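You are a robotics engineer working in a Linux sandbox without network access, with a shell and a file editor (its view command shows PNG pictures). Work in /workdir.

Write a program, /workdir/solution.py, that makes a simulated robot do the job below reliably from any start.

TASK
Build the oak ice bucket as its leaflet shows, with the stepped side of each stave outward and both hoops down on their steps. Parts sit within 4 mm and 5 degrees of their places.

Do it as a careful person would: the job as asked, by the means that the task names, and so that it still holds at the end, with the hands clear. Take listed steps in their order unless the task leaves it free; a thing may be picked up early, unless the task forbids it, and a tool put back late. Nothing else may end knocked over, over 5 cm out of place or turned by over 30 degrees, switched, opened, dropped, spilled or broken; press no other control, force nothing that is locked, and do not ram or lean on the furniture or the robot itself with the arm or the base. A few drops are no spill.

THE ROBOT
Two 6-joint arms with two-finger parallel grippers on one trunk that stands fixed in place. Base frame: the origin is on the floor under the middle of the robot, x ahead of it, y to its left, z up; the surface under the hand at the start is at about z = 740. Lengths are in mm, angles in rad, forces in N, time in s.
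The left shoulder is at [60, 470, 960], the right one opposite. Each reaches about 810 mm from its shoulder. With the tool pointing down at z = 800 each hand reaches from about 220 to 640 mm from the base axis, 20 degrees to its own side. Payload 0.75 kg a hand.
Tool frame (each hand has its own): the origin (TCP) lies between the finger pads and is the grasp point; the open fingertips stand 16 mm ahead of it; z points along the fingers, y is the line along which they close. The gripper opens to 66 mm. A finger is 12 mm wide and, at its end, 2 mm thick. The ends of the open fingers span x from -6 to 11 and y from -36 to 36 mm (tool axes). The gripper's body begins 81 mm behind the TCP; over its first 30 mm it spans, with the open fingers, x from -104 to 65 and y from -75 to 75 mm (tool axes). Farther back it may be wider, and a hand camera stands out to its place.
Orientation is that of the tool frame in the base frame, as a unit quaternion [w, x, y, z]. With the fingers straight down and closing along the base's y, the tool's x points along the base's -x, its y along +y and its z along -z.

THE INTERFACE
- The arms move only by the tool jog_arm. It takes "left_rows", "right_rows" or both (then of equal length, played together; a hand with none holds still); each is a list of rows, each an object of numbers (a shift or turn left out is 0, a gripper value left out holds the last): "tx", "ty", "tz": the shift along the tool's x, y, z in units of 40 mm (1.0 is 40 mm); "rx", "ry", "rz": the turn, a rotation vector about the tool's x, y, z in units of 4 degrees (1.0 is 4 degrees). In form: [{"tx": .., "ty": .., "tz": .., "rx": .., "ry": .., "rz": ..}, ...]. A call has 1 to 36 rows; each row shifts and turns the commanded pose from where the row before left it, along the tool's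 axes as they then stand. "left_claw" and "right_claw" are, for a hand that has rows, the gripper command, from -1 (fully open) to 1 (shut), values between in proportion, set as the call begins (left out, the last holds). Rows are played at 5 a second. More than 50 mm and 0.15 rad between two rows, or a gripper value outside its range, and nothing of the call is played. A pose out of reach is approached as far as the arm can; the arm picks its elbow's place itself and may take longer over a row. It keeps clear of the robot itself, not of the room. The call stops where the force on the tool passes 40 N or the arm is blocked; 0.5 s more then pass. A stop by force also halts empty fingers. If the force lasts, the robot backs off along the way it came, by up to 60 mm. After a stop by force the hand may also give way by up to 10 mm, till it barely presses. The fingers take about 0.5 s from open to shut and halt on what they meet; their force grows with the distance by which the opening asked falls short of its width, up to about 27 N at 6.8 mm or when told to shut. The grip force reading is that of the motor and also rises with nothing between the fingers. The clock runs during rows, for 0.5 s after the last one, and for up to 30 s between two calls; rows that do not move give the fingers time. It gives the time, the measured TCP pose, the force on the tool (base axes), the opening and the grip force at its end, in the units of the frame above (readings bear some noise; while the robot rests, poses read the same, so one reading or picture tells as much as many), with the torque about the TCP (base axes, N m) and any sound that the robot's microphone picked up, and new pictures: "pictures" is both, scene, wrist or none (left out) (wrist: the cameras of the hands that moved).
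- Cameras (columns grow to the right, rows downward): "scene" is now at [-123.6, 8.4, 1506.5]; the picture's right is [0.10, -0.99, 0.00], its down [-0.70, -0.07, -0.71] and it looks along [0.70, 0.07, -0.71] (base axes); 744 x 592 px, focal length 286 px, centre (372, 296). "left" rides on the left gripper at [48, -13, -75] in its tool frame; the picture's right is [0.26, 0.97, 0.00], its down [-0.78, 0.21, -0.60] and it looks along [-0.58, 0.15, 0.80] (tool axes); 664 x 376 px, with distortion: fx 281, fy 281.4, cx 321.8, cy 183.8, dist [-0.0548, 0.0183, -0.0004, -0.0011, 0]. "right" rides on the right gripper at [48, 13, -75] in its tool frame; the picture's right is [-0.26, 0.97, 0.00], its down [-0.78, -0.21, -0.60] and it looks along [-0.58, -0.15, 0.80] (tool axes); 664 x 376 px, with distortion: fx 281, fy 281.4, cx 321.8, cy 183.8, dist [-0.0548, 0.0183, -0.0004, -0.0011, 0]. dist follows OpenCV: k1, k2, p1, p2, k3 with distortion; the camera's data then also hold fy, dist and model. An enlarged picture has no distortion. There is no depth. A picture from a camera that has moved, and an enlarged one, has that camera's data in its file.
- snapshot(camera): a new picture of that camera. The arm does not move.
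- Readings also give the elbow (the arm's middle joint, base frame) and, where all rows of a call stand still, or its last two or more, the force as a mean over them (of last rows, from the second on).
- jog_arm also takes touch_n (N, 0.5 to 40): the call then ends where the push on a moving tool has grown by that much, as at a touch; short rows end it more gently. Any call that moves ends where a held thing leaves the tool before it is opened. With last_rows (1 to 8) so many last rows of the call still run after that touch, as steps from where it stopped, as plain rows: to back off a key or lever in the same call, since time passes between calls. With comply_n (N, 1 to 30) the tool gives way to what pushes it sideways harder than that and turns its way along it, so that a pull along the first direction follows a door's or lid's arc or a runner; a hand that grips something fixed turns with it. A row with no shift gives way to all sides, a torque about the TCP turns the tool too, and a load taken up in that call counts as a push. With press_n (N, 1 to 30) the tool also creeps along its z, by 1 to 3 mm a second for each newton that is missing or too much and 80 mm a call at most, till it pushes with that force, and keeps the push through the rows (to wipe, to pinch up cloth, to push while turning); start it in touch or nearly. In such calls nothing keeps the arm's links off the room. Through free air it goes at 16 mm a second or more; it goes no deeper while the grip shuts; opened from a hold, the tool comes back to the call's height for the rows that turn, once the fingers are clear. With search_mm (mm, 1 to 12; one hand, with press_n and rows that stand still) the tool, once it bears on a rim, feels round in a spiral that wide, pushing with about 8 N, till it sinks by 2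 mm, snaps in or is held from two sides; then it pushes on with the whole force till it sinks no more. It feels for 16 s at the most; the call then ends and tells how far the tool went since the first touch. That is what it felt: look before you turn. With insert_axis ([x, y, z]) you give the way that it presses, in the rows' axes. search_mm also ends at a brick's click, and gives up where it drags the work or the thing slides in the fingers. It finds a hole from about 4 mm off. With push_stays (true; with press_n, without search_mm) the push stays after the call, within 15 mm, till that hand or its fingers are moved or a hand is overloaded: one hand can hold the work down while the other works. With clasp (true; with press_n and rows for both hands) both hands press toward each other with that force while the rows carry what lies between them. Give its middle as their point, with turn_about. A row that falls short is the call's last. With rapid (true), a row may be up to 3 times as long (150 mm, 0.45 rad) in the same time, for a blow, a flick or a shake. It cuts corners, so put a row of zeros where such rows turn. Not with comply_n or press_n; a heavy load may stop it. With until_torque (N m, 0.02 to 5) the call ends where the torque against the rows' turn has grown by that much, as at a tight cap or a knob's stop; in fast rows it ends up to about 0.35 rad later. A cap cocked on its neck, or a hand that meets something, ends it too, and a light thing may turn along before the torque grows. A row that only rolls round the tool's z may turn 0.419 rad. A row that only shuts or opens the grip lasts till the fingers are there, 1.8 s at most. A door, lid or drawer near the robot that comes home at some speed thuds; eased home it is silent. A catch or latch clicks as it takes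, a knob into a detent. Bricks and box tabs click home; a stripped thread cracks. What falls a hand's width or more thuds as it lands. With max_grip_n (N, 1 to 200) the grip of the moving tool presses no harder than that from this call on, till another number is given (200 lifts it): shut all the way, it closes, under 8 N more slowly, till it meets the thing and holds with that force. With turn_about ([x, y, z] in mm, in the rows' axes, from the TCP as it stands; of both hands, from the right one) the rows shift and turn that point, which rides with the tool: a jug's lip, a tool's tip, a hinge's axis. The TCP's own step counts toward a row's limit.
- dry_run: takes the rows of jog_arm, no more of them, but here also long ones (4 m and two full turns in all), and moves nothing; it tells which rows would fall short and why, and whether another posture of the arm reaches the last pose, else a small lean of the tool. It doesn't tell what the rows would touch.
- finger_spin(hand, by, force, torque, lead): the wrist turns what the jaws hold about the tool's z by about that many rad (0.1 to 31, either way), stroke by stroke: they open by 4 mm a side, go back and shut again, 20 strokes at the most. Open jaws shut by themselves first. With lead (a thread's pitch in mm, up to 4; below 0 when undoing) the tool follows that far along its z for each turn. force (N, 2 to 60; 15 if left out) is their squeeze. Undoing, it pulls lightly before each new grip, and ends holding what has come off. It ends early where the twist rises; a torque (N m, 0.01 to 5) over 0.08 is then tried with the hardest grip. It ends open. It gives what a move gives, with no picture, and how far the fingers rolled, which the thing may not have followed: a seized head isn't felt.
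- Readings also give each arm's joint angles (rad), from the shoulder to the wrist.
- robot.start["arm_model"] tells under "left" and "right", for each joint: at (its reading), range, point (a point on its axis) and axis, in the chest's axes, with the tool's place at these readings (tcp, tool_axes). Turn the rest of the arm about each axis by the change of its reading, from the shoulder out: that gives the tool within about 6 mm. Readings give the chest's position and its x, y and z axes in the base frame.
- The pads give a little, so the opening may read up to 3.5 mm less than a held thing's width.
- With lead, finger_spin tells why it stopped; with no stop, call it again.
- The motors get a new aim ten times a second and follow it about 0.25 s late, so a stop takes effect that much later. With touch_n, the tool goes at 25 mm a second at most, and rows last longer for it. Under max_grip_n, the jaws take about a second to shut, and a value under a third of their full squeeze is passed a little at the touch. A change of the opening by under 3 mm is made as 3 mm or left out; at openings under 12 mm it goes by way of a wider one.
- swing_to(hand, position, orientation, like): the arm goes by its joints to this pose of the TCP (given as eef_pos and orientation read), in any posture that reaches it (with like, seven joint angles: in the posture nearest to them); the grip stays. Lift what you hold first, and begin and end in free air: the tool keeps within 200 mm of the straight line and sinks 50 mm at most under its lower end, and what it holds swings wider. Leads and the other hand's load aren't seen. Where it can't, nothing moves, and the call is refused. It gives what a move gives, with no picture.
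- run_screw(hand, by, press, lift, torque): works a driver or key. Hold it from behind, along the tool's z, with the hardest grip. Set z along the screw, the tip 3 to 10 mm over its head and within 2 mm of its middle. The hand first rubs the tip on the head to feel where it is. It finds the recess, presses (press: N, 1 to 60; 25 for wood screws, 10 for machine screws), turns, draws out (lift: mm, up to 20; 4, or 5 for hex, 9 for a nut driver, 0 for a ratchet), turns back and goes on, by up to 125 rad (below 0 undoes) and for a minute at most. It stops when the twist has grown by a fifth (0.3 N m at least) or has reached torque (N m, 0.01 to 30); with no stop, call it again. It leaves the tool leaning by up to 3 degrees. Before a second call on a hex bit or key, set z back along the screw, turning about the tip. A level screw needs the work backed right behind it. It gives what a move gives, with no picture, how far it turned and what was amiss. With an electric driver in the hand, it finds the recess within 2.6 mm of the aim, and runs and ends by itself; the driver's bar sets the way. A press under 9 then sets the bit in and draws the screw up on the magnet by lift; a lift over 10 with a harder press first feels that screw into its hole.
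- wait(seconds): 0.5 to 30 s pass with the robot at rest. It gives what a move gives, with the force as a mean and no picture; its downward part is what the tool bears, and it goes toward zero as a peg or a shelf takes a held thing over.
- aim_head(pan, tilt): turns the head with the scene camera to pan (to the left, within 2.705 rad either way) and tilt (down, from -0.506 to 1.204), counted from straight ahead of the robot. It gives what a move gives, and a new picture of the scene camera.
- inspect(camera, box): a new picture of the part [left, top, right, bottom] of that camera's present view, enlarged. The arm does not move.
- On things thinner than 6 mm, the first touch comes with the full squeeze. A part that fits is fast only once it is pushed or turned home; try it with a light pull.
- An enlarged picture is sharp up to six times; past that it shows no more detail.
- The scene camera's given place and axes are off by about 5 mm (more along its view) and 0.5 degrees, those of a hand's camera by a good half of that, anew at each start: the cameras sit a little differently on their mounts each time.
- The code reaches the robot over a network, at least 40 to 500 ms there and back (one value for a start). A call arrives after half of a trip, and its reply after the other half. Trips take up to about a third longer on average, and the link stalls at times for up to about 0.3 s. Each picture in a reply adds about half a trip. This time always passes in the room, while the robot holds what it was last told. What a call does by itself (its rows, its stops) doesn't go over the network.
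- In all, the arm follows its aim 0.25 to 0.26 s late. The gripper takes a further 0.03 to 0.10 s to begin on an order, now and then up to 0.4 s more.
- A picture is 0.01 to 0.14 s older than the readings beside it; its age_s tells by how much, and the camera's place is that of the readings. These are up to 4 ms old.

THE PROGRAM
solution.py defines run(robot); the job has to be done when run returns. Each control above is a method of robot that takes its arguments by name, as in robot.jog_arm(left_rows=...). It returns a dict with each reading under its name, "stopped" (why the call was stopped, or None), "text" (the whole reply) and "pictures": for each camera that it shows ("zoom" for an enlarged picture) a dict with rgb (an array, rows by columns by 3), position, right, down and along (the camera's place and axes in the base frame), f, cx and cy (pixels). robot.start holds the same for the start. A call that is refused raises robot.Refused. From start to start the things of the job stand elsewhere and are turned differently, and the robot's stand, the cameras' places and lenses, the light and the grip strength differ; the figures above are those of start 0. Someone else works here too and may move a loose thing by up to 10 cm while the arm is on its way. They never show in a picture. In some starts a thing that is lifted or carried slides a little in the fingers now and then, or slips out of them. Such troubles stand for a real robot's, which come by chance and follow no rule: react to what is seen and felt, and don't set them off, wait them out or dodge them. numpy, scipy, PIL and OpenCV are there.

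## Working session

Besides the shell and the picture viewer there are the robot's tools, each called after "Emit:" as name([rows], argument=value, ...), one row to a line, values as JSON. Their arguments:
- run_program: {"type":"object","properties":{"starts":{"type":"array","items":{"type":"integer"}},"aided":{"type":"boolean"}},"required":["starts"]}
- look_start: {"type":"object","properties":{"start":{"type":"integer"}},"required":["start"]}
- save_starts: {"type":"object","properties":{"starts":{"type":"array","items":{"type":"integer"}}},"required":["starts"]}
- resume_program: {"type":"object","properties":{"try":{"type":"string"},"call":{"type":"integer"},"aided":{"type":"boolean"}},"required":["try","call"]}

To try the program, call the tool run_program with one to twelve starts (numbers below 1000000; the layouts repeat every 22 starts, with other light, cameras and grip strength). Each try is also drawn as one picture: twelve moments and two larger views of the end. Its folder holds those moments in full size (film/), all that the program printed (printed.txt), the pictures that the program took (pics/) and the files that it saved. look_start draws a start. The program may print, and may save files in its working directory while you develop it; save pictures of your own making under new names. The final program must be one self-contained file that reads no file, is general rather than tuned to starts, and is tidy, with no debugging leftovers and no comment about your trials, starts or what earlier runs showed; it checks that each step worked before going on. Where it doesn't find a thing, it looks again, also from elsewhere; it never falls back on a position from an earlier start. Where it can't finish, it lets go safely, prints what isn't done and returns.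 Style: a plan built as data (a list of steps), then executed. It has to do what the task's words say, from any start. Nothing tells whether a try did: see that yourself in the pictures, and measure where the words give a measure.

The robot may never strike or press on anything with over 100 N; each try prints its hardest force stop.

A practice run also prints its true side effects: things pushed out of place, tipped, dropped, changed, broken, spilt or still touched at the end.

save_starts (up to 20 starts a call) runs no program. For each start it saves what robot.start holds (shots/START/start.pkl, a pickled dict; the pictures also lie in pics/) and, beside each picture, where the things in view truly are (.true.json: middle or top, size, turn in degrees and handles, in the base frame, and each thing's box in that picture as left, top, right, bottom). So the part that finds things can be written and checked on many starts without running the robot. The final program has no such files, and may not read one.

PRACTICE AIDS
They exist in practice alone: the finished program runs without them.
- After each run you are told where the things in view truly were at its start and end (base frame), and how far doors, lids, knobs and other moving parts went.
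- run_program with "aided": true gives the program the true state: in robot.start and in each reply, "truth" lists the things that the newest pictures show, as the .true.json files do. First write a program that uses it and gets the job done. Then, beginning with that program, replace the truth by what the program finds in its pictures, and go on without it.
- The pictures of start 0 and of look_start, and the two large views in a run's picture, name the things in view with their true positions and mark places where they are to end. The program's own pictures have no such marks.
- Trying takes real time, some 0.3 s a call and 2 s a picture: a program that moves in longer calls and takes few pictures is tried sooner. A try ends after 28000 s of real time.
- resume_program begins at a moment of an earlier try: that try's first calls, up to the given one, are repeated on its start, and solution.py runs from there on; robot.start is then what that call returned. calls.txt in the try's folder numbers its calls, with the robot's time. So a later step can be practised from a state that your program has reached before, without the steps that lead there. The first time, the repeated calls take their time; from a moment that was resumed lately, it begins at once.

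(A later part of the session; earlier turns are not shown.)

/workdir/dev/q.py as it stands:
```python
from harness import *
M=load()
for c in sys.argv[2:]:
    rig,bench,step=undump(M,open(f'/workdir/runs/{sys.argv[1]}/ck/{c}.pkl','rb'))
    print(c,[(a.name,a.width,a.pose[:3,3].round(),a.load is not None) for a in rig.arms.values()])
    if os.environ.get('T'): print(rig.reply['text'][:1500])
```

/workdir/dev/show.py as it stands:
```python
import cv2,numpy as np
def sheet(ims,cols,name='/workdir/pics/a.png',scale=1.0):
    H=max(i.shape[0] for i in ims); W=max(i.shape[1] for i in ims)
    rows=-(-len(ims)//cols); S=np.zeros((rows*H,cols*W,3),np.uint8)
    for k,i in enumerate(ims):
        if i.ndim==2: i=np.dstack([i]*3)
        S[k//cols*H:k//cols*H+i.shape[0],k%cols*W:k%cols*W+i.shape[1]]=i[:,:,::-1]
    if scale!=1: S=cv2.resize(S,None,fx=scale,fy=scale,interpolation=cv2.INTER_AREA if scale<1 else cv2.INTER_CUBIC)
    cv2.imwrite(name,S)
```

```bash
cd /workdir; awk '($1>=675)' runs/019_start8/trace.txt | grep -v -E "ckpt|    at |find_bucket|choose_stave|recover|TEXT" | cut -c1-190 | head -75; grep "survey rack" runs/019_start8/trace.txt | cut -c1-300 | head -3
```

```text
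 675  1068     stands 0.62 [-0.5  0.2  0.1  0.  -0.1 -0.1]  b0.52[ 0.6 -0.2 -0.8  0.1] b0.62[ 0.1  0.1 -0.   0. ]
 675  1068 < stands_in 0.07 cpu0.9
 678  1074 bottom [417.8 -19.8 766.3] yaw -5 tilt 0 ny -0.00
 678  1074 ===== stave 11 cpu 145
 683  1078 survey rack [464.7 218.6 740. ] yaw -0  1150(426,81,745) 1073(552,56,744) 350(673,-24,762)
 683  1078 > take_stave [672.5 -23.8 762.4] yaw 145 tilt 77 ny -0.76 Grip(3.9 right w12/40 z[ 6  5 -6])
 688  1090     close 0.51 [ 3.3  9.9  0.4 13.8  4.9 13.1]
 691  1096     reach right [-0.9  0.2 -0.4 -0.2 -0.2 -0.1]
 692  1098     shut right 0.0
 694  1102 PRINT stave 11: the fingers did not get hold of a stave
 699  1110 bottom [417.8 -19.8 766.3] yaw -5 tilt 0 ny -0.00
 704  1116 survey rack [464.6 217.7 740. ] yaw -0  1174(425,81,745) 1092(552,56,744) 317(682,-15,755) 224(654,-171,758)
 704  1116 > take_stave [ 653.7 -170.8  757.5] yaw -8 tilt 89 ny -0.74 Grip(4.3 right w12/26 z[ 6 -1 -8])
 709  1129     close 0.47 [-1.5  7.1  5.2 -2.4  3.5 -2.4]
 712  1135     reach right [ 2.5 -0.  -0.8  0.3  0.2  0.1]
 713  1136     shut right 0.0
 715  1140 PRINT stave 11: the fingers did not get hold of a stave
 720  1148 bottom [417.8 -19.8 766.3] yaw -5 tilt 0 ny -0.00
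 725  1156 survey rack [464.5 217.1 740. ] yaw -0  1101(425,81,745) 992(552,57,744) 251(674,-32,760) 186(215,242,787) 162(655,-175,756)
 725  1156 > take_stave [215.3 241.9 787.3] yaw 145 tilt 74 ny -0.44 Grip(0.1 left w12/40 z[ 4  2 -9])
 727  1167 REFUSED swing_to it found no way there; nothing moved
 728  1167     close 0.48 [ 2.5 -7.2 -7.3  0.6 -2.2  0.1]
 730  1169 STOP swing_to stopped (left hand): the arm was blocked (hand on the robot's body); the commanded pose is now the measured one
 731  1169     close 0.63 [ 1.2 -0.3 -4.4 -3.6 -1.1 -2. ]
 733  1171 STOP swing_to stopped (left hand): the arm was blocked (hand on the robot's body); the commanded pose is now the measured one
 734  1171     close 0.65 [ -2.3   0.5   4.3 -11.7   0.1  -6.7]
 734  1171 PRINT stave 11: no grip on a stave could be settled
 739  1179 bottom [417.8 -19.8 766.3] yaw -5 tilt 0 ny -0.00
 744  1183 survey rack [464.6 218.7 740. ] yaw -0  1156(425,81,745) 1043(552,56,744) 243(676,-25,759)
 744  1183 > take_stave [676.1 -25.2 759.2] yaw 175 tilt 92 ny -0.76 Grip(5.8 right w9/37 z[ 6  5 -6])
 749  1197     close 0.48 [ 3.3  6.3 -2.   2.2  5.3  0.8]
 753  1207     close 0.48 [ 3.2  7.8  0.3 -2.1  8.1 -3. ]
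 757  1218     close 0.52 [ 1.9  7.2 -3.5  1.9 -5.7  2.5]
 757  1218 PRINT stave 11: there is no room to grip a stave
 762  1227 bottom [417.8 -19.8 766.3] yaw -5 tilt 0 ny -0.00
 767  1233 survey rack [464.6 217.2 740. ] yaw -0  1167(425,81,745) 1072(552,56,744) 261(676,-11,761) 182(656,-146,760)
 767  1233 > take_stave [ 655.7 -145.6  759.7] yaw 170 tilt 90 ny -0.74 Grip(2.3 right w12/26 z[ 6  1 -8])
 772  1245     close 0.55 [-5.2  2.8 -2.5  4.8  5.5  3.5]
 775  1250     reach right [-0.8 -0.9 -1.2  0.2 -0.   0.1]
 776  1252     shut right 0.0
 778  1256 PRINT stave 11: the fingers did not get hold of a stave
 783  1263 bottom [417.8 -19.8 766.3] yaw -5 tilt 0 ny -0.00
 788  1271 survey rack [464.5 217.  740. ] yaw -0  1163(425,81,745) 940(552,56,744) 151(659,-151,756) 196(676,-14,760) 171(212,231,793) 165(216,51,772)
 788  1271 > take_stave [212.4 231.  793.3] yaw -125 tilt 119 ny -0.44 Grip(0.1 left w12/40 z[ 4  2 -9])
 790  1283 STOP swing_to stopped (left hand): the arm was blocked (hand on the robot's body); the commanded pose is now the measured one
 791  1283     close 0.61 [ -2.2   1.3  -1.7 145.8  -1.4  76.8]
 793  1286 STOP swing_to stopped (left hand): the arm was blocked (hand on the robot's body); the commanded pose is now the measured one
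 794  1286     close 0.51 [-6.4 -4.2  2.  -1.1 -9.5 -3.2]
 796  1287 REFUSED swing_to it found no way there; nothing moved
 797  1287     close 0.58 [ -1.3   0.4   2.3 130.1  -4.3 106.4]
 797  1287 PRINT stave 11: no grip on a stave could be settled
 802  1294 bottom [417.8 -19.8 766.3] yaw -5 tilt 0 ny -0.00
 807  1299 survey rack [464.8 219.2 740. ] yaw -0  1106(426,81,744) 682(554,57,742) 187(218,238,783) 159(214,121,789)
 807  1299 > take_stave [217.7 238.2 783. ] yaw 67 tilt 49 ny -0.44 Grip(0.1 left w12/40 z[ 4  2 -9])
 809  1306 REFUSED swing_to it found no way there; nothing moved
 810  1306     close 0.53 [  -0.    -2.6   -1.  -158.     1.1  -80.7]
 813  1310     reach left [  3.1  18.9 -65.6   7.9  -2.8 -11. ]
 815  1314 PRINT stave 11: the fingers did not get hold of a stave
 820  1319 bottom [417.8 -19.8 766.3] yaw -5 tilt 0 ny -0.00
 825  1324 survey rack [464.5 218.6 740. ] yaw -0  1198(426,81,745) 887(552,56,744) 196(202,247,815) 154(212,142,794) 151(668,-130,752) 127(672,49,775)
 825  1324 > take_stave [202.1 247.4 814.8] yaw 64 tilt 52 ny -0.44 Grip(0.1 left w12/40 z[ 4  2 -9])
 828  1334     close 0.47 [  -4.     3.8    2.9   57.3  127.9 -110.3]
 831  1337     reach left [  2.2  -0.  -42.2   1.5  -4.4   0.4]
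 833  1340 PRINT stave 11: the fingers did not get hold of a stave
 838  1347 bottom [417.8 -19.8 766.3] yaw -5 tilt 0 ny -0.00
 843  1356 survey rack [464.5 217.  740. ] yaw -0  1158(425,81,745) 943(552,56,745) 235(674,-21,761) 220(214,219,791) 223(656,-172,756) 179(812,49,789) 111(210,112,796)
 843  1356 > take_stave [213.6 219.2 790.7] yaw 179 tilt 90 ny -0.44 Grip(0.1 left w12/40 z[ 4  2 -9])
 845  1367 REFUSED swing_to it found no way there; nothing moved
 846  1367     close 0.68 [ -2.6  -0.5  -0.  -10.7  -3.2  -5.6]
 849  1370     reach left [-13.1  14.5 -67.4   2.8  11.5   0.8]
 851  1374 PRINT stave 11: the fingers did not get hold of a stave
 856  1381 bottom [417.8 -19.8 766.3] yaw -5 tilt 0 ny -0.00
 861  1386 survey rack [464.7 218.7 739.9] yaw -0  1202(425,81,745) 1059(552,56,744) 291(688,-20,750)
 861  1386 > take_stave [552.2  56.4 744.2] yaw -75 tilt 90 ny 1.00 Grip(8.9 left w36/52 z[ 5 -1 -9])
 864  1393     close 0.72 [-0.6 -0.8  0.7 -1.2 -0.1 -0.4]
  69   131 survey rack [465.2 218.8 740. ] yaw -0  943(541,193,811) 900(467,185,770) 873(552,56,745) 845(426,81,745) 764(575,321,763) 771(527,399,745) 721(469,142,770) 675(574,231,774) 562(281,184,745) 535(285,259,749) 496(390,193,811) 510(432,272,770) 248(680,-28,755) 158(380,484,792) 169(219,96,77
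  78   150 survey rack [464.9 216.6 740. ] yaw -0  1050(552,56,745) 1002(541,193,811) 894(469,142,771) 801(425,81,746) 708(528,399,744) 705(575,321,762) 681(467,185,769) 659(575,231,773) 604(390,194,811) 622(286,260,747) 587(279,183,747) 201(682,-25,754) 186(432,272,769)
 124   221 survey rack [464.8 218.9 740. ] yaw -0  1171(466,185,769) 1011(575,321,763) 997(552,56,744) 889(541,192,811) 850(469,142,771) 830(425,81,745) 790(434,273,764) 617(574,231,774) 438(284,258,751) 417(527,399,745) 403(282,185,742) 223(690,60,760) 177(660,-60,769) 207(841,50,772)
```

View /workdir/runs/019_start8/film/11_1451s.png

```text
The path /workdir/runs/019_start8/film/11_1451s.png does not exist. Please provide a valid path.
```

```bash
cd /workdir; awk '($1>=864)' runs/019_start8/trace.txt | grep -v -E "ckpt|    at |find_bucket|choose_stave|recover|TEXT" | cut -c1-190 | head -22; cd dev; python see.py 019_start8 679 688 728 846 864 871
```

```text
 864  1393     close 0.72 [-0.6 -0.8  0.7 -1.2 -0.1 -0.4]
 867  1398     reach left [-1.8  0.1  0.3  0.1 -0.2  0. ]
 868  1400     shut left 35.0
 871  1404     inhand 0.34 [-4.7  1.7 -0.6  8.2 -0.1 -6.2]
 871  1404     inhand 0.33 [-7.5  1.1  1.4  9.4  0.7 -6. ]
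 871  1404   held left w35.0 G [ -4.9  13.5 -42.9] z [ 3.  -8.4 -4.4] y [-9.3 -1.6 -3.4]
 871  1404 > hand_over left ([-2.  -0.5 52. ] yaw 0 tilt 180 ny 0.00)
 876  1416     taker 0.35 [ 1.4  1.   2.9  2.9  0.1 -3.9]
 877  1416     inhand 0.29 [-0.6 -0.1  1.4  1.3  1.9  2.9]
 877  1416     inhand 0.33 [  -2.3    8.2   31.6   97.6   88.  -112.3]
 877  1416   held left w35.0 G [  4.3 -15.7 -51. ] z [-0.6  4.6 -8.9] y [ 9.9 -1.1 -1.2]
 878  1416     taker 0.24 [ 3.3  0.3 -0.8  3.2  0.1  0.7]
 879  1416     inhand 0.35 [ 0.9  0.2 -1.  -0.5 -0.1  0.1]
 879  1416     inhand 0.37 [  3.1  -1.5  -3.4 116.9  93.   96.3]
 879  1416   held left w35.0 G [ -9.4 -15.8  46.5] z [0.3 4.7 8.8] y [-9.9 -0.9  0.9]
 879  1416 PRINT stave 11: the stave has slid in the fingers
 884  1429 bottom [417.8 -19.8 766.3] yaw -5 tilt 0 ny -0.00
 884  1429 > hand_over left ()
 884  1429 PRINT stave 11: the hands find no place to meet
 889  1434 bottom [417.8 -19.8 766.3] yaw -5 tilt 0 ny -0.00
 889  1434 > hand_over left ()
 889  1434 PRINT stave 11: the hands find no place to meet
```

View /workdir/pics/a.png

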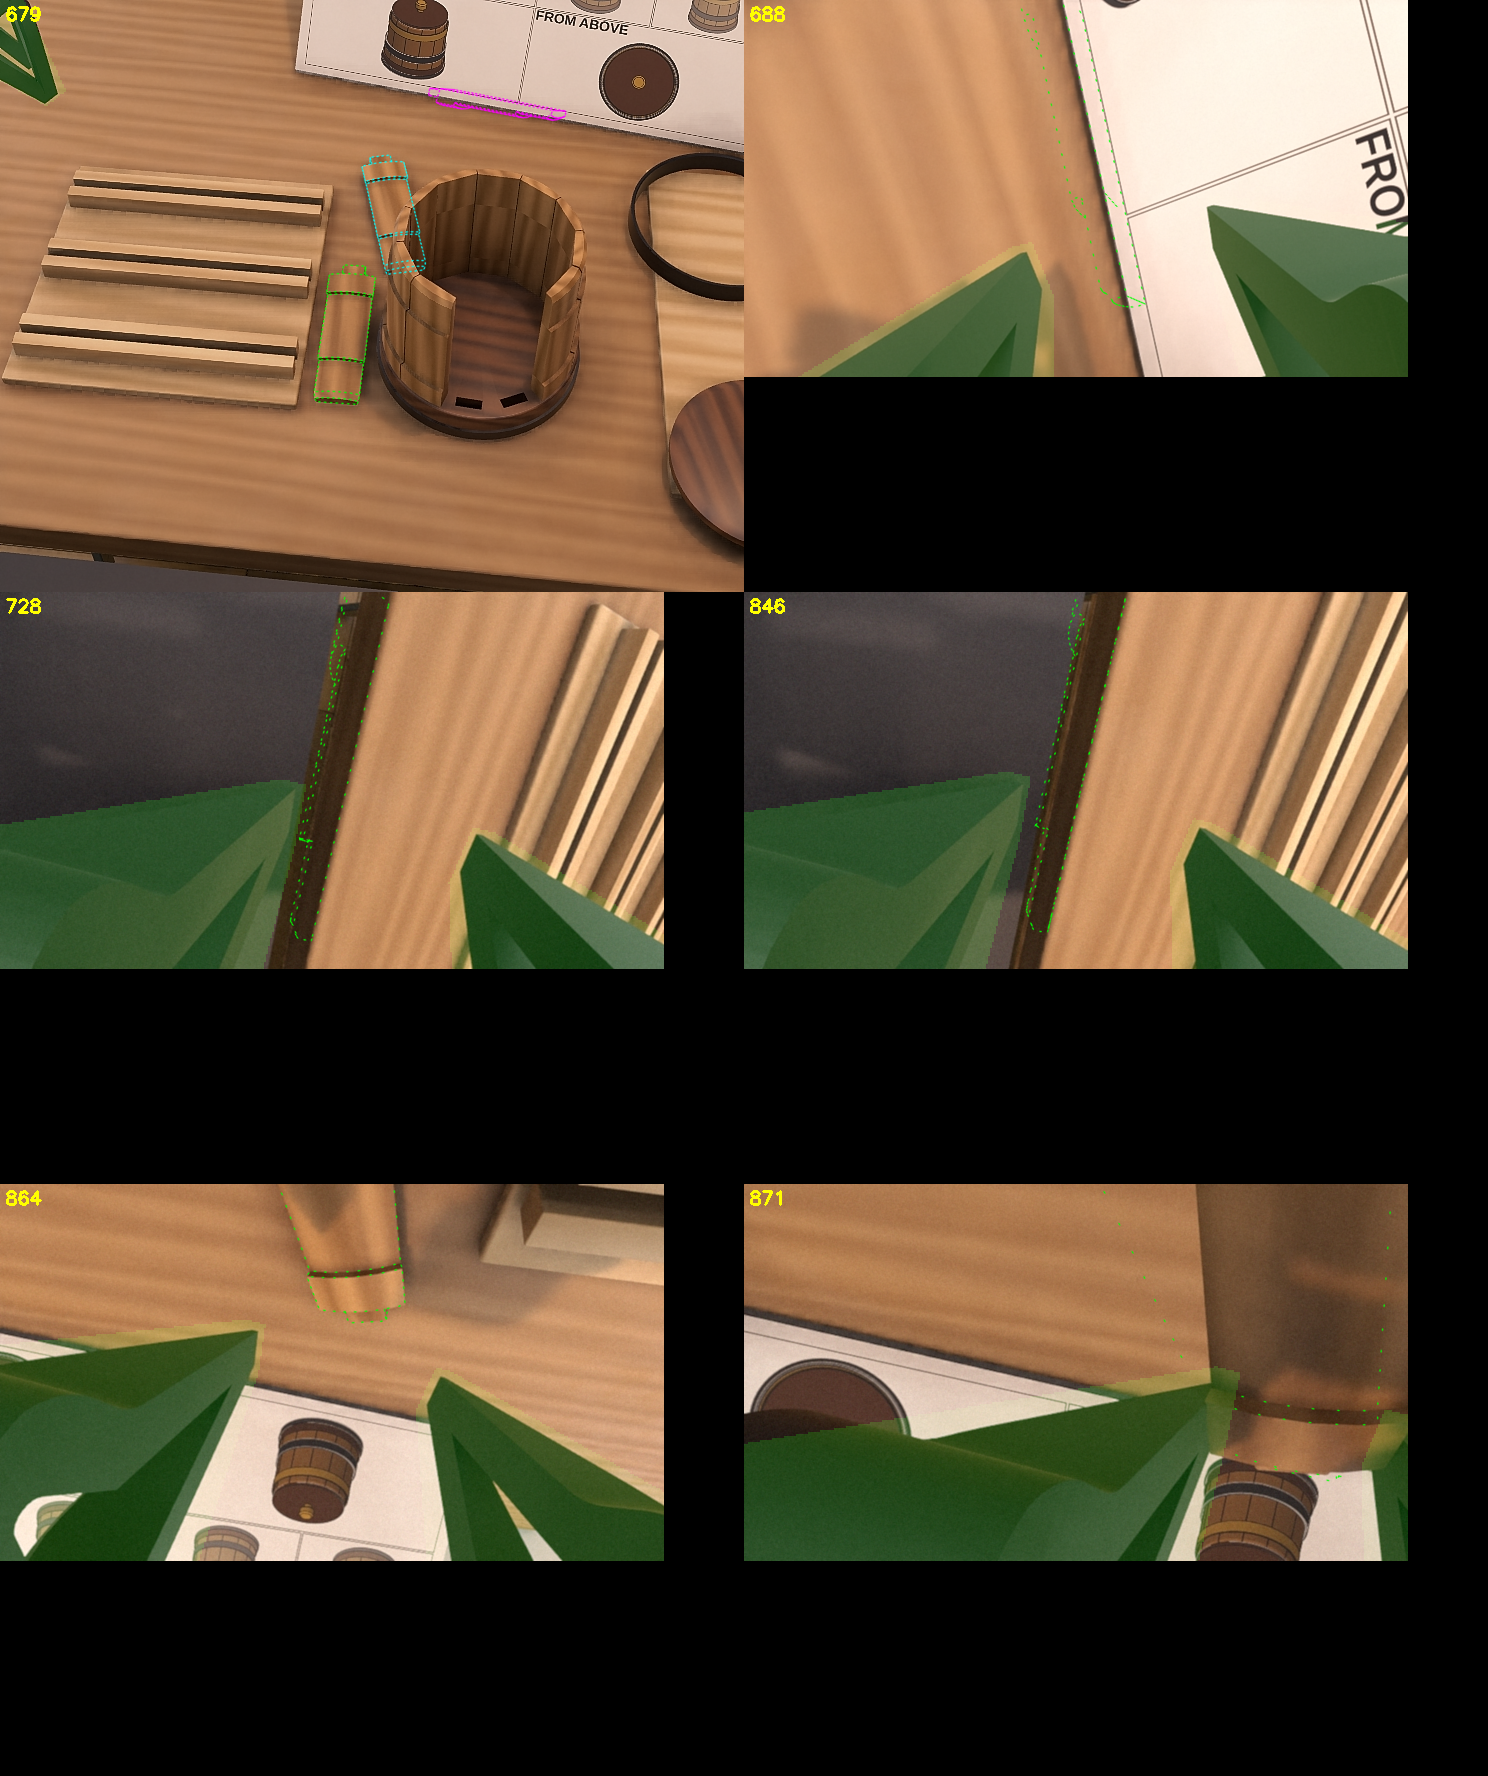

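```bash
cd /workdir; awk '($1>=345 && $1<=440)' runs/019_start6/trace.txt | grep -v -E "ckpt|find_bucket|choose_stave|recover|TEXT|bottom" | cut -c1-110 | head -60; echo ...; awk '($1>=1045 && $1<=1105)' runs/019_start6/trace.txt | grep -E "survey rack|take_stave|close"| cut -c1-190;  echo ...; awk '($1>=1184 && $1<=1372)' runs/019_start6/trace.txt | grep -v -E "ckpt|    at |find_bucket|choose_stave|recover|TEXT|bottom" | cut -c1-150 | tail -42
```

```text
 346   560     close 0.75 [-0.1  0.3 -0.1  0.5  1.5 -0.3]
 350   566     reach left [-0.1 -1.   1.3  0.2  0.1 -0.4]
 351   568     shut left 33.4
 354   573     inhand 0.64 [-1.2  1.1 -0.3  1.   1.  -0. ]
 354   573     inhand 0.63 [-1.2  1.1 -0.3  1.2  1.1 -0.1]
 354   573   held left w33.4 G [ -0.6 -11.3  -1.9] z [ 0.3 10.  -0.1] y [10.  -0.3  0.1]
 354   573 > hand_over left ([-0.8 -0.5 52.2] yaw 0 tilt 171 ny -0.00)
 359   583     taker 0.71 [-2.1 -0.4 -0.7 -0.3 -0.2 -0. ]
 362   589     reach right [-0.9  3.2 -4.7  0.2 -0.3 -0.3]
 364   592 PRINT stave 5: the other hand did not get hold of the stave
 370   607 > hand_over left ([-0.8 -0.5 52.2] yaw 0 tilt 171 ny -0.00)
 376   623     taker 0.71 [-1.5  0.3 -2.3 -0.4 -0.  -0.5]
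 379   628     reach right [-1.   1.  -0.7  0.  -0.  -0.4]
 380   630     shut right 7.8
 386   644     inhand 0.64 [-0.3 -0.4  0.2  0.2 -0.4  0.3]
 386   644     inhand 0.64 [-0.4 -0.4  0.3  0.2 -0.4  0.3]
 386   644   held right w7.8 G [-1.  -0.7 51.1] z [-1.4  0.  -9.9] y [ -0.1 -10.   -0. ]
 386   644 < regrip (right, 7) cpu0.9
 386   644 > seat_stave right 7
 390   648     at 2 0.70 tip [ 6.4 20.5 43.1] rot [ 0.4  0.5 -0. ]  b0.63[-0.3  0.1  0.1 -0.1] b0.77[-0.1 -0. 
 394   651     at 2 0.68 tip [2.  4.3 8.8] rot [-0.3  0.9 -0.2]  b0.62[-0.4 -0.1  0.3 -0.1] b0.75[ 0. -0.  0. 
 398   654     at 2 0.54 tip [ 2.3 -0.   2.1] rot [-0.1  0.4  0.1]  b0.61[-0.2  0.   0.3 -0.1] b0.75[-0.   0.1
 402   657     at 2 0.60 tip [ 0.2 -0.5  4.6] rot [-0.1  0.7 -0.4]  b0.62[ 0.7  0.1  0.6 -0.1] b0.75[ 0.1  0. 
 406   660     at 2 0.49 tip [-1.   0.3  4.7] rot [0.1 0.9 0.4]  b0.62[ 0.4  0.7 -0.   0.7] b0.74[-0.1  0.   0
 410   663     at 2 0.54 tip [0.8 0.5 1.3] rot [-0.3  0.4  0. ]  b0.63[-0.2  0.4  0.2 -0.1] b0.74[-0.1  0.1  0
 414   667     at 2 0.63 tip [-0.4  1.5  1.9] rot [-0.3  0.6  0.2]  b0.58[-0.4  0.4  0.  -0.2] b0.74[-0.4 -0. 
 418   670     at 2 0.50 tip [ 2.6 -1.   4.4] rot [-0.1  0.4 -1. ]  b0.63[ 0.7  0.5 -0.   0.7] b0.75[-0.   0.1
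 422   673     at 2 0.51 tip [-1.4  0.3  2.2] rot [-0.2  1.1  0.8]  b0.58[-0.9  0.3 -0.2 -0.5] b0.75[-0.1  0. 
 426   676     at 2 0.58 tip [0.1 0.2 3.5] rot [-0.1  0.7  0. ]  b0.60[ 0.   0.   0.5 -0.1] b0.75[-0.1  0.   0
 426   676 < line_up 0.03 cpu6.6
 430   690 < lower_in False cpu0.0
 433   694     at 2 0.45 tip [-1.   1.2  5.1] rot [ 0.1 -0.2  0.6]  b0.57[-0.9  0.1  0.2 -0.7] b0.75[-0.2  0.1
 437   698     at 2 0.59 tip [ 5.1 -1.2  8.9] rot [-0.3 -0.1 -1.2]  b0.63[0.5 0.4 0.1 0.6] b0.75[-0.2  0.1  0.
...
1058  1566 survey rack [512.8 269.5 740. ] yaw -0  190(270,268,773) 153(196,522,790) 116(448,798,818)
1058  1566 > take_stave [448.3 798.3 818.3] yaw -126 tilt 6 ny -0.00 Grip(-1.9 left w8/36 z[  1   1 -10])
1061  1572     close 0.06 [   5.    -4.4    7.   -91.9 -151.8  -25.3]
1071  1585 survey rack [512.8 269.5 740. ] yaw -0  157(400,553,763) 120(278,487,759) 126(216,557,771) 120(262,596,757) 116(554,303,778)
1071  1585 > take_stave [400.5 553.5 763.3] yaw -89 tilt 84 ny 0.85 Grip(0.0 left w35/51 z[ 0  5 -9])
1074  1596     close 0.38 [  5.8   3.6   0.4 -19.2  -3.3  -1.7]
1085  1622 survey rack [512.8 269.5 740. ] yaw -0  182(504,589,783) 149(529,738,755)
1085  1622 > take_stave [504.1 588.6 783.2] yaw -137 tilt 67 ny 0.64 Grip(0.1 left w12/40 z[ 6 -2 -7])
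1088  1632     close 0.38 [ -1.1   8.8   7.5 -85.8 -81.7 133.6]
1099  1648 survey rack [512.8 269.5 740. ] yaw -0  205(533,1022,751) 153(473,397,766) 103(522,820,760) 100(475,1035,757)
1099  1648 > take_stave [473.1 397.3 766. ] yaw 93 tilt 87 ny 0.89 Grip(0.0 left w35/51 z[ 0 -5 -9])
1102  1656     close 0.28 [  0.6  -0.    5.8 135.1   6.7   0.3]
...
1219  1898 < regrip (right, 1) cpu1.4
1219  1898 > seat_stave right 1
1263  1941 < line_up -2.33 cpu9.1
1266  1950 < lower_in True cpu0.0
1273  1957     stands 0.68 [ 0.3  0.3 -0.2  0.   0.1  0.2]  b0.49[-0.7 -0.   0.1 -0. ] b0.68[-0.   0.   0.3 -0. ]
1273  1957 < stands_in -0.24 cpu0.8
1276  1963 ===== stave 12 cpu 258
1281  1968 survey rack [512.8 269.5 740. ] yaw -0  1381(655,100,749) 179(910,228,774) 155(873,326,764) 153(873,109,810)
1281  1968 > take_stave [655.1  99.8 748.6] yaw -162 tilt 93 ny -1.00 Grip(3.5 left w35/51 z[ 2 -6 -8])
1284  1978     close 0.79 [ 0.2  0.3 -0.3  0.  -0.4  0. ]
1287  1983     reach left [ 0.7  1.5 -1.  -0.1 -0.2 -0.1]
1288  1985     shut left 33.6
1291  1990     inhand 0.79 [ 2.2  0.8  0.  -0.3  0.1 -1.2]
1291  1990     inhand 0.79 [ 2.1  0.9  0.1 -0.3  0.2 -1.2]
1291  1990   held left w33.6 G [  0.3 -11.9 -31.6] z [-0.2  7.7  6.4] y [-10.   -0.1  -0.3]
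1291  1990 > hand_over left ([-2.  -0.5 52. ] yaw 0 tilt 180 ny 0.00)
1296  2002     taker 0.74 [-0.4 -0.1  0.4  0.2 -0.2  0.3]
1299  2007     reach right [ 1.   1.4  0.2 -0.2  0.   0.1]
1300  2008     shut right 7.8
1306  2024     inhand 0.36 [ 1.1  2.2  0.1  0.5 -0.7  0.1]
1306  2024     inhand 0.36 [-0.8 -2.2  1.   0.2 -1.  -0.2]
1306  2024   held right w7.8 G [-2.4 -0.2 49.5] z [  0.   0. -10.] y [ -0.2 -10.   -0. ]
1306  2024 < regrip (right, 2) cpu1.3
1306  2024 > seat_stave right 2
1346  2062 < line_up 1.98 cpu8.5
1348  2069 < lower_in True cpu0.0
1351  2069     inhand 0.27 [-0.7 -0.6  0.2 -0.5  2.4  4.9]
1351  2069     inhand 0.37 [ 12.4  30.4  33.9  73.6 -16.1 -21.3]
1351  2069   held right w8.0 G [ 8.3 -2.3 38.6] z [-9.6 -0.6 -2.7] y [ 1.6 -9.2 -3.7]
1351  2069 PRINT stave 12: what the hand holds has slid in the fingers
1357  2080 > hand_over right ([  2.    2.5 -47. ] yaw 180 tilt 0 ny -0.00, [ -2.    2.5 -47. ] yaw 0 tilt 0 ny 0.00, [ -2.9   2.5 -46.7] yaw 180 tilt 
1362  2094     taker 0.24 [ 1.6 -0.6  3.7 -1.2 -0.2 -1.1]
1363  2094     inhand 0.38 [-4.4  0.3  1.9  3.3  1.8 10.7]
1363  2094     inhand 0.37 [  7.3 -37.6  -5.   87.3   8.7   7.7]
1363  2094   held right w7.8 G [ 7.   7.1 20.9] z [-2.6 -4.   8.8] y [ 0.7 -9.2 -3.9]
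1364  2094     taker 0.21 [-6.  -1.7 -1.3  0.3 -0.5 -0.9]
1365  2094     inhand 0.35 [-0.2  1.2 -0.3  1.2 -3.5  1.1]
1365  2094     inhand 0.39 [-0.4  1.2 -0.4  1.  -3.3  0.8]
1365  2094   held right w7.8 G [ 6.7  8.1 19.3] z [-2.4 -3.8  8.9] y [ 1.2 -9.2 -3.6]
1365  2094 PRINT stave 12: the stave has slid in the fingers
1370  2106 > hand_over right ()
1370  2106 PRINT stave 12: the hands find no place to meet
```

```bash
cd /workdir/dev; python see.py 019_start6 405 406 417 418 1306 1349
```

```text
(no output)
```

View /workdir/pics/a.png

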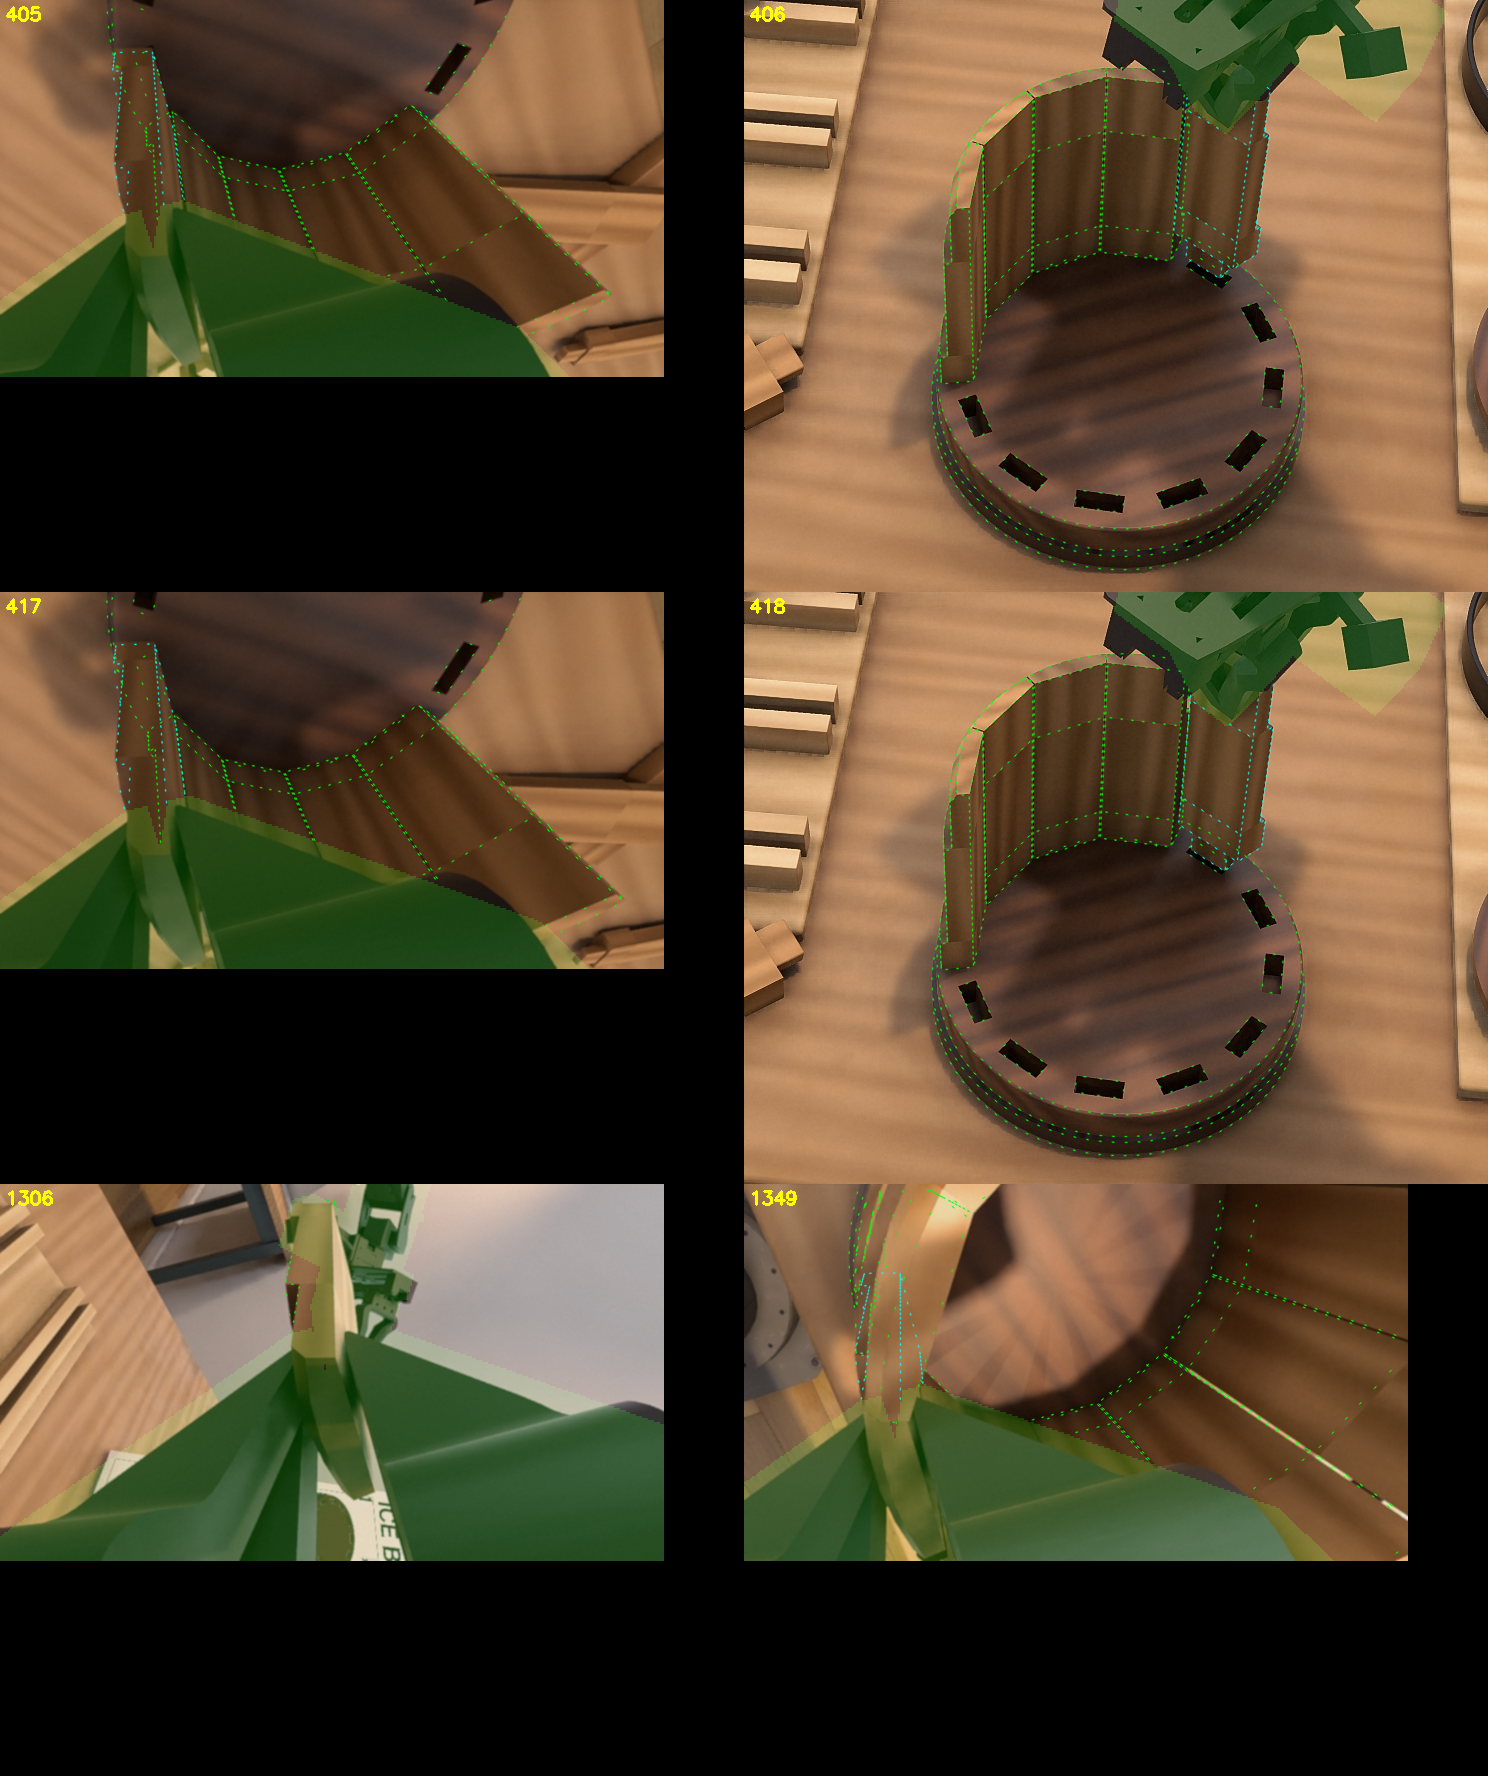

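```bash
cd /workdir; awk '($1>=955 && $1<=1055)' runs/019_start2/trace.txt | grep -v -E "ckpt|find_bucket|choose_stave|recover|TEXT|bottom" | cut -c1-140 | head -40; echo ...; awk '($1>=1400)' runs/019_start2/trace.txt | grep -v -E "ckpt|find_bucket|choose_stave|recover|bottom" | cut -c1-170 | head -60
```

```text
 955  1671     inhand 0.78 [ 0.8  0.9 -1.2 -0.1  0.7 -0.1]
 955  1671     inhand 0.78 [ 0.7 -0.4 -1.2 -0.1  0.5 -0. ]
 955  1671   held left w7.7 G [-0.7 -0.7 52.3] z [  0.  -0. -10.] y [ -0. -10.   0.]
 955  1671 < regrip (left, 0) cpu2.5
 955  1671 > seat_stave left 0
 959  1679     at 2 0.66 tip [-2.7 21.4 35.6] rot [-0.3  0.6  0.4]  b0.64[-0.4  0.9  0.1 -0.3] b0.68[-1.  -0.2  1.9  0.3]
 963  1683     at 2 0.53 tip [4.3 8.7 2.2] rot [-0.7 -1.1  0.7]  b0.64[-0.4  1.1 -0.1 -0.4] b0.72[ 0.3 -0.1 -0.  -0. ]
 967  1686     at 2 0.56 tip [-0.5  1.4  3.4] rot [-1.2  0.4 -0.6]  b0.67[-0.5  0.7 -0.3 -0.5] b0.68[-0.9 -0.1  1.5  0.2]
 971  1690     at 2 0.67 tip [0.9 0.5 3.4] rot [-1.4 -0.  -0.2]  b0.65[-0.5  0.5 -0.6 -0.3] b0.68[-0.9 -0.1  1.7  0.3]
 975  1693     at 2 0.58 tip [0.1 0.3 3.7] rot [-1.5 -0.   0.6]  b0.64[-0.4  1.  -0.  -0.3] b0.67[-0.2 -0.   0.5 -0.2]
 975  1693 < line_up 0.25 cpu4.0
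 979  1708 < lower_in False cpu0.0
 982  1713     at 2 0.60 tip [ 0.3 -4.   8.1] rot [-1.9 -1.3  0.4]  b0.63[-0.6  0.9  0.  -0.4] b0.64[ 0.6 -0.  -0.4  0.2]
 986  1716     at 2 0.54 tip [3.9 7.5 3.8] rot [-1.2 -0.4  0.5]  b0.64[-0.8  0.7 -0.6 -0.4] b0.70[ 0.2 -0.1  0.1  0.3]
 990  1720     at 2 0.59 tip [-0.1  1.   3.6] rot [-1.4 -0.   0.1]  b0.66[-0.4  0.6 -0.4 -0.3] b0.68[-0.2 -0.2  0.8 -0.1]
 994  1724     at 2 0.58 tip [-1.3 -1.1  4.4] rot [-1.8  0.4 -0.2]  b0.65[-0.4  0.7 -0.3 -0.4] b0.68[-0.2 -0.1  0.7 -0. ]
 998  1727     at 2 0.65 tip [1.5 0.7 1.9] rot [-1.2 -0.3 -0.1]  b0.66[-0.5  0.5 -0.4 -0.4] b0.67[-0.2 -0.2  0.7  0.1]
1002  1731     at 2 0.57 tip [-0.4 -0.1  3.5] rot [-1.5 -0.  -0. ]  b0.65[-0.7  0.8 -0.5 -0.4] b0.67[-0.2 -0.2  0.8 -0. ]
1002  1731 < line_up 0.02 cpu4.8
1006  1745 < lower_in False cpu0.0
1009  1750     at 2 0.64 tip [-0.1 -3.6  8.5] rot [-1.9 -1.5 -0.4]  b0.63[-0.4  0.5  0.  -0.4] b0.61[-0.5 -0.1  1.2  0.7]
1013  1754     at 2 0.54 tip [3.5 7.7 4.2] rot [-1.2 -0.6  0.2]  b0.61[-0.1  1.  -0.3 -0.2] b0.71[-0.3 -0.2  1.   0.4]
1017  1757     at 2 0.63 tip [0.6 0.3 1.1] rot [-1.1  0.2  0.1]  b0.65[-0.5  0.6 -0.4 -0.3] b0.67[ 0.2 -0.1  0.2  0.1]
1021  1760     at 2 0.63 tip [ 0.7 -0.   3.1] rot [-1.6 -0.  -0. ]  b0.64[-0.6  0.7 -0.2 -0.3] b0.68[ 0.3 -0.2  0.2  0.2]
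1025  1764     at 2 0.59 tip [-0.1 -0.3  2.7] rot [-1.6  0.1 -0.2]  b0.64[-0.5  0.5 -0.2 -0.3] b0.68[-0.4 -0.2  1.   0.4]
1025  1764 < line_up -0.76 cpu3.7
1029  1779 < lower_in False cpu0.0
1032  1783     at 2 0.64 tip [ 0.1 -5.2  7.6] rot [-2.2 -1.4 -0.3]  b0.63[-0.6  0.7  0.  -0.3] b0.61[-0.8 -0.2  1.7  0.6]
1036  1787     at 2 0.58 tip [3.6 7.9 2.9] rot [-0.9 -0.7  0.7]  b0.63[-0.6  0.4 -0.5 -0.2] b0.70[ 0.4 -0.2 -0.1  0.3]
1040  1790     at 2 0.66 tip [0.7 1.9 4.8] rot [-1.4 -0.1  0. ]  b0.63[-0.4  0.2 -0.2 -0.1] b0.68[ 0.5 -0.2 -0.2  0.2]
1044  1794     at 2 0.59 tip [-1.  -0.9  2.8] rot [-1.6  0.2 -0.1]  b0.65[-0.7  0.6 -0.2 -0.4] b0.68[ 0.1 -0.2  0.4 -0. ]
1048  1797     at 2 0.63 tip [ 0.5 -0.3  2.9] rot [-1.4 -0.3 -0.3]  b0.64[-0.3  0.6 -0.2 -0.3] b0.67[ 0.1 -0.2  0.3 -0.1]
1048  1797 < line_up -0.65 cpu3.9
1052  1812 < lower_in False cpu0.0
1053  1817 PRINT stave 12: the stave did not go into its slot
...
1404  2387 > take_round brass hoop
1404  2387 < round_grip Grip(0.6 right w3/29 z[ 4  0 -9]) cpu0.1
1407  2396     take_round 0.64 [ 329.2 -254.7  743.6] yaw -2 tilt 4 ny -0.06
1410  2402     reach right [ 1.6 -1.9 -2.3  0.4  0.4  0.2]
1411  2404     shut right 2.7
1413  2406     inhand 0.62 [ 3.4  0.9 -1.8 -1.3  3.2 -1.2]
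1413  2406     inhand 0.62 [ 3.4  0.9 -1.8 -1.3  3.2 -1.2]
1413  2406   held right w2.7 G [-9.5 67.8 27.5] z [ 4.4  0.4 -9. ] y [  0.2 -10.   -0.3]
1413  2406 > put_round right brass hoop
1421  2425     load_at 3 0.31 [ -3.1   2.7 149.5] n [-0.6  0.9]  b0.55[-0.3 -1.  -0.3  0.3] b0.69[-0.4 -0.1  0.9 -0.1] b0.56[-0.3  0.4  0.   0.2]
1422  2425     inhand 0.62 [-0.1 -0.3  0.2  0.  -0.1  0.7]
1422  2425     inhand 0.62 [-0.1 -0.3  0.2  0.  -0.1  0.7]
1422  2425   held right w2.7 G [-8.6 67.8 27.4] z [ 4.4  0.3 -9. ] y [  0.1 -10.   -0.3]
1422  2425 PRINT brass hoop: what the hand holds has slid in the fingers
1427  2437 > mount brass hoop
1427  2437 > put_round right brass hoop
1434  2447     load_at 3 0.32 [ -1.2   3.6 149.9] n [-2.5 -0.8]  b0.51[-0.8 -1.4 -0.1  0.4] b0.67[-0.4  0.   0.6  0.2] b0.56[-0.2  0.5 -0.3  0.2]
1435  2447     inhand 0.68 [-0.7 -0.3  8.9  5.1  4.8 -5.1]
1435  2447     inhand 0.68 [-0.7 -0.3  8.9  5.1  4.8 -5.1]
1435  2447   held right w2.7 G [-13.3  67.2  15. ] z [ 3.4  0.1 -9.4] y [ 1.  -9.9  0.3]
1435  2447 PRINT brass hoop: what the hand holds has slid in the fingers
1440  2460 > mount brass hoop
1440  2460 > put_round right brass hoop
1447  2470     load_at 3 0.67 [ -0.7   3.7 150. ] n [-1.4 -0.3]  b0.57[-0.4 -1.  -0.4  0.3] b0.68[-0.2  0.   0.5 -0. ] b0.57[-0.3  0.6 -0.1  0.2]
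1452  2474     load_at 3 0.68 [  0.5   1.8 124. ] n [-0.3 -0.2]  b0.53[-0.5 -1.  -0.4  0.2] b0.67[ 0.   0.1 -0.  -0. ] b0.61[-0.1  0.9  0.   0.1]
1457  2478     load_at 3 0.66 [  0.1  -0.  116.6] n [0.1 0.2]  b0.53[-0.6 -1.  -0.4  0.2] b0.68[-0.1  0.2  0.1 -0. ] b0.61[-0.1  0.8 -0.   0.2]
1457  2478 < line_up 0.36 cpu3.3
1459  2485 < lower_in True cpu0.0
1462  2485     load_at 3 0.64 [ -0.5  -0.2 102.9] n [ 0.6 -0.1]  b0.57[-0.7 -1.  -0.3  0.2] b0.66[-0.1  0.1  0.   0.2] b0.58[-0.   0.8 -0.   0.2]
1469  2497     part_on 3 0.56 [-0.9 -0.3 77.6] n [-0.6  0.5]  b0.59[-0.7  0.3  0.1  0.2] b0.64[ 0.4  0.2 -0.8  0. ] b0.54[-0.1  0.7 -0.4 -0.1]
1469  2497 < part_on_bucket [386.7 122.2 843.5] yaw 175 tilt 1 ny 0.01 cpu1.3
1469  2497 ===== steel liner cpu 273
1469  2497 > mount steel liner
1474  2507 > take_round steel liner
1474  2507 < round_grip Grip(1.2 right w3/29 z[ 6  0 -8]) cpu0.1
1477  2517     take_round 0.77 [ 547.6 -249.5  746.9] yaw -2 tilt 1 ny 0.02
1480  2522     reach right [-0.1 -0.1 -0.6  0.3 -0.1  0.3]
1481  2524     shut right 2.9
1483  2527     inhand 0.80 [ 3.5 -0.1 -2.2  0.1  1.2  0.8]
1483  2527     inhand 0.80 [ 3.5 -0.1 -2.2  0.1  1.2  0.8]
1483  2527   held right w2.9 G [ -6.3  52.5 109.4] z [ 5.8 -0.  -8.1] y [ -0.2 -10.   -0.1]
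1483  2527 > put_round right steel liner
1491  2545     load_at 2 0.57 [ -4.8   4.  147.9] n [ 0.4 -1.6]  b0.06[2.9 2.3 0.8 1.4] b0.65[-0.5  0.   0.8  0.2] b0.54[-0.3  0.7  0.1 -0.1]
1496  2549     load_at 2 0.60 [  5.9   2.4 126.4] n [-1.2 -1.1]  b0.18[3.8 1.3 0.8 1.3] b0.66[-0.7 -0.   1.2  0.2] b0.52[-0.4  0.6  0.   0.1]
1501  2554     load_at 2 0.63 [ -1.5   0.3 117.8] n [ 0.3 -0.1]  b0.00[2.7 1.6 0.5 1.3] b0.68[-0.7 -0.   1.2  0.2] b0.53[-0.2  0.5  0.1  0.3]
1506  2558     load_at 2 0.63 [  0.    0.2 112. ] n [ 0.1 -0.1]  b0.00[2.7 1.6 0.5 1.3] b0.68[-0.7 -0.   1.3  0.2] b0.53[-0.3  0.4 -0.   0.3]
1506  2558 < line_up -4.21 cpu4.2
1508  2568 < lower_in True cpu0.0
1511  2568     load_at 3 0.46 [-2.3 -0.2 21.4] n [-0.2 -0.7]  b0.46[-0.9 -1.2 -0.2 -0. ] b0.66[-1.  -0.1  2.2  0.2] b0.59[-0.2  0.8  0.5  0.1]
1518  2580     part_on 3 0.62 [-1.4  0.1  0.2] n [ 0.1 -0.3]  b0.54[-0.6  0.1  0.7 -0. ] b0.59[-0.2 -0.   0.8  0.1] b0.53[-0.7  0.1 -0.4  0. ]
1518  2580 < part_on_bucket [386.2 122.5 766.2] yaw 175 tilt 0 ny -0.00 cpu1.3
1518  2580 ===== lid cpu 282
1518  2580 > mount lid
1523  2590 > take_round lid
1523  2590 < round_grip Grip(0.6 left w26/52 z[ 2 -3 -9]) cpu0.1
1526  2597     take_round 0.81 [373.3 -81.9 748.4] yaw 0 tilt 0 ny -0.00
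1529  2603     reach left [ 0.4  0.5 -1.3  0.1  0.   0.1]
1530  2605     shut left 24.9
1532  2608     inhand 0.71 [ 1.2 -0.3 -0.3  0.1 -0.1  3.1]
1532  2608     inhand 0.71 [ 1.2 -0.3 -0.3  0.1 -0.1  3.1]
```

```bash
cd /workdir; awk '($1>=1532)' runs/019_start2/trace.txt | grep -v -E "ckpt|find_bucket|choose_stave|recover|bottom" | cut -c1-200 | head -8; awk '($1>=1238 && $1<=1330)' runs/019_start2/trace.txt | grep -E "line_up|lower_in|stands|seat_stave|hand_over" | cut -c1-150; cd dev; python q.py 019_start2 1532 1535;  python see.py 019_start2 974 975 1420 1421
```

```text
1532  2608     inhand 0.71 [ 1.2 -0.3 -0.3  0.1 -0.1  3.1]
1532  2608     inhand 0.71 [ 1.2 -0.3 -0.3  0.1 -0.1  3.1]
1532  2608   held left w24.9 G [-0.5  1.1 42.6] z [ 1.8 -3.5 -9.2] y [8.9 4.5 0. ]
1532  2608 > put_round left lid
1534  2611 REFUSED swing_to it found no way there; nothing moved
1534  2611 PRINT lid: the left arm finds no free way
1535  2614 PRINT lid: the left arm finds no free way
1535  2614 PRINT lid: the left arm finds no free way
1244  2158 ckpt seat_stave
1244  2158 > seat_stave left 0
1261  2185 < line_up -0.55 cpu3.2
1265  2200 < lower_in False cpu0.0
1280  2215 < line_up -0.75 cpu3.2
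1284  2230 < lower_in False cpu0.0
1315  2259 < line_up 0.58 cpu5.8
1319  2273 < lower_in False cpu0.0
1532 [('left', 24.9, array([374., -82., 857.]), True), ('right', 12.9, array([ 308., -331., 1044.]), False)]
1535 [('left', 24.9, array([373., -80., 856.]), True), ('right', 12.9, array([ 411.,  -85., 1068.]), False)]
```

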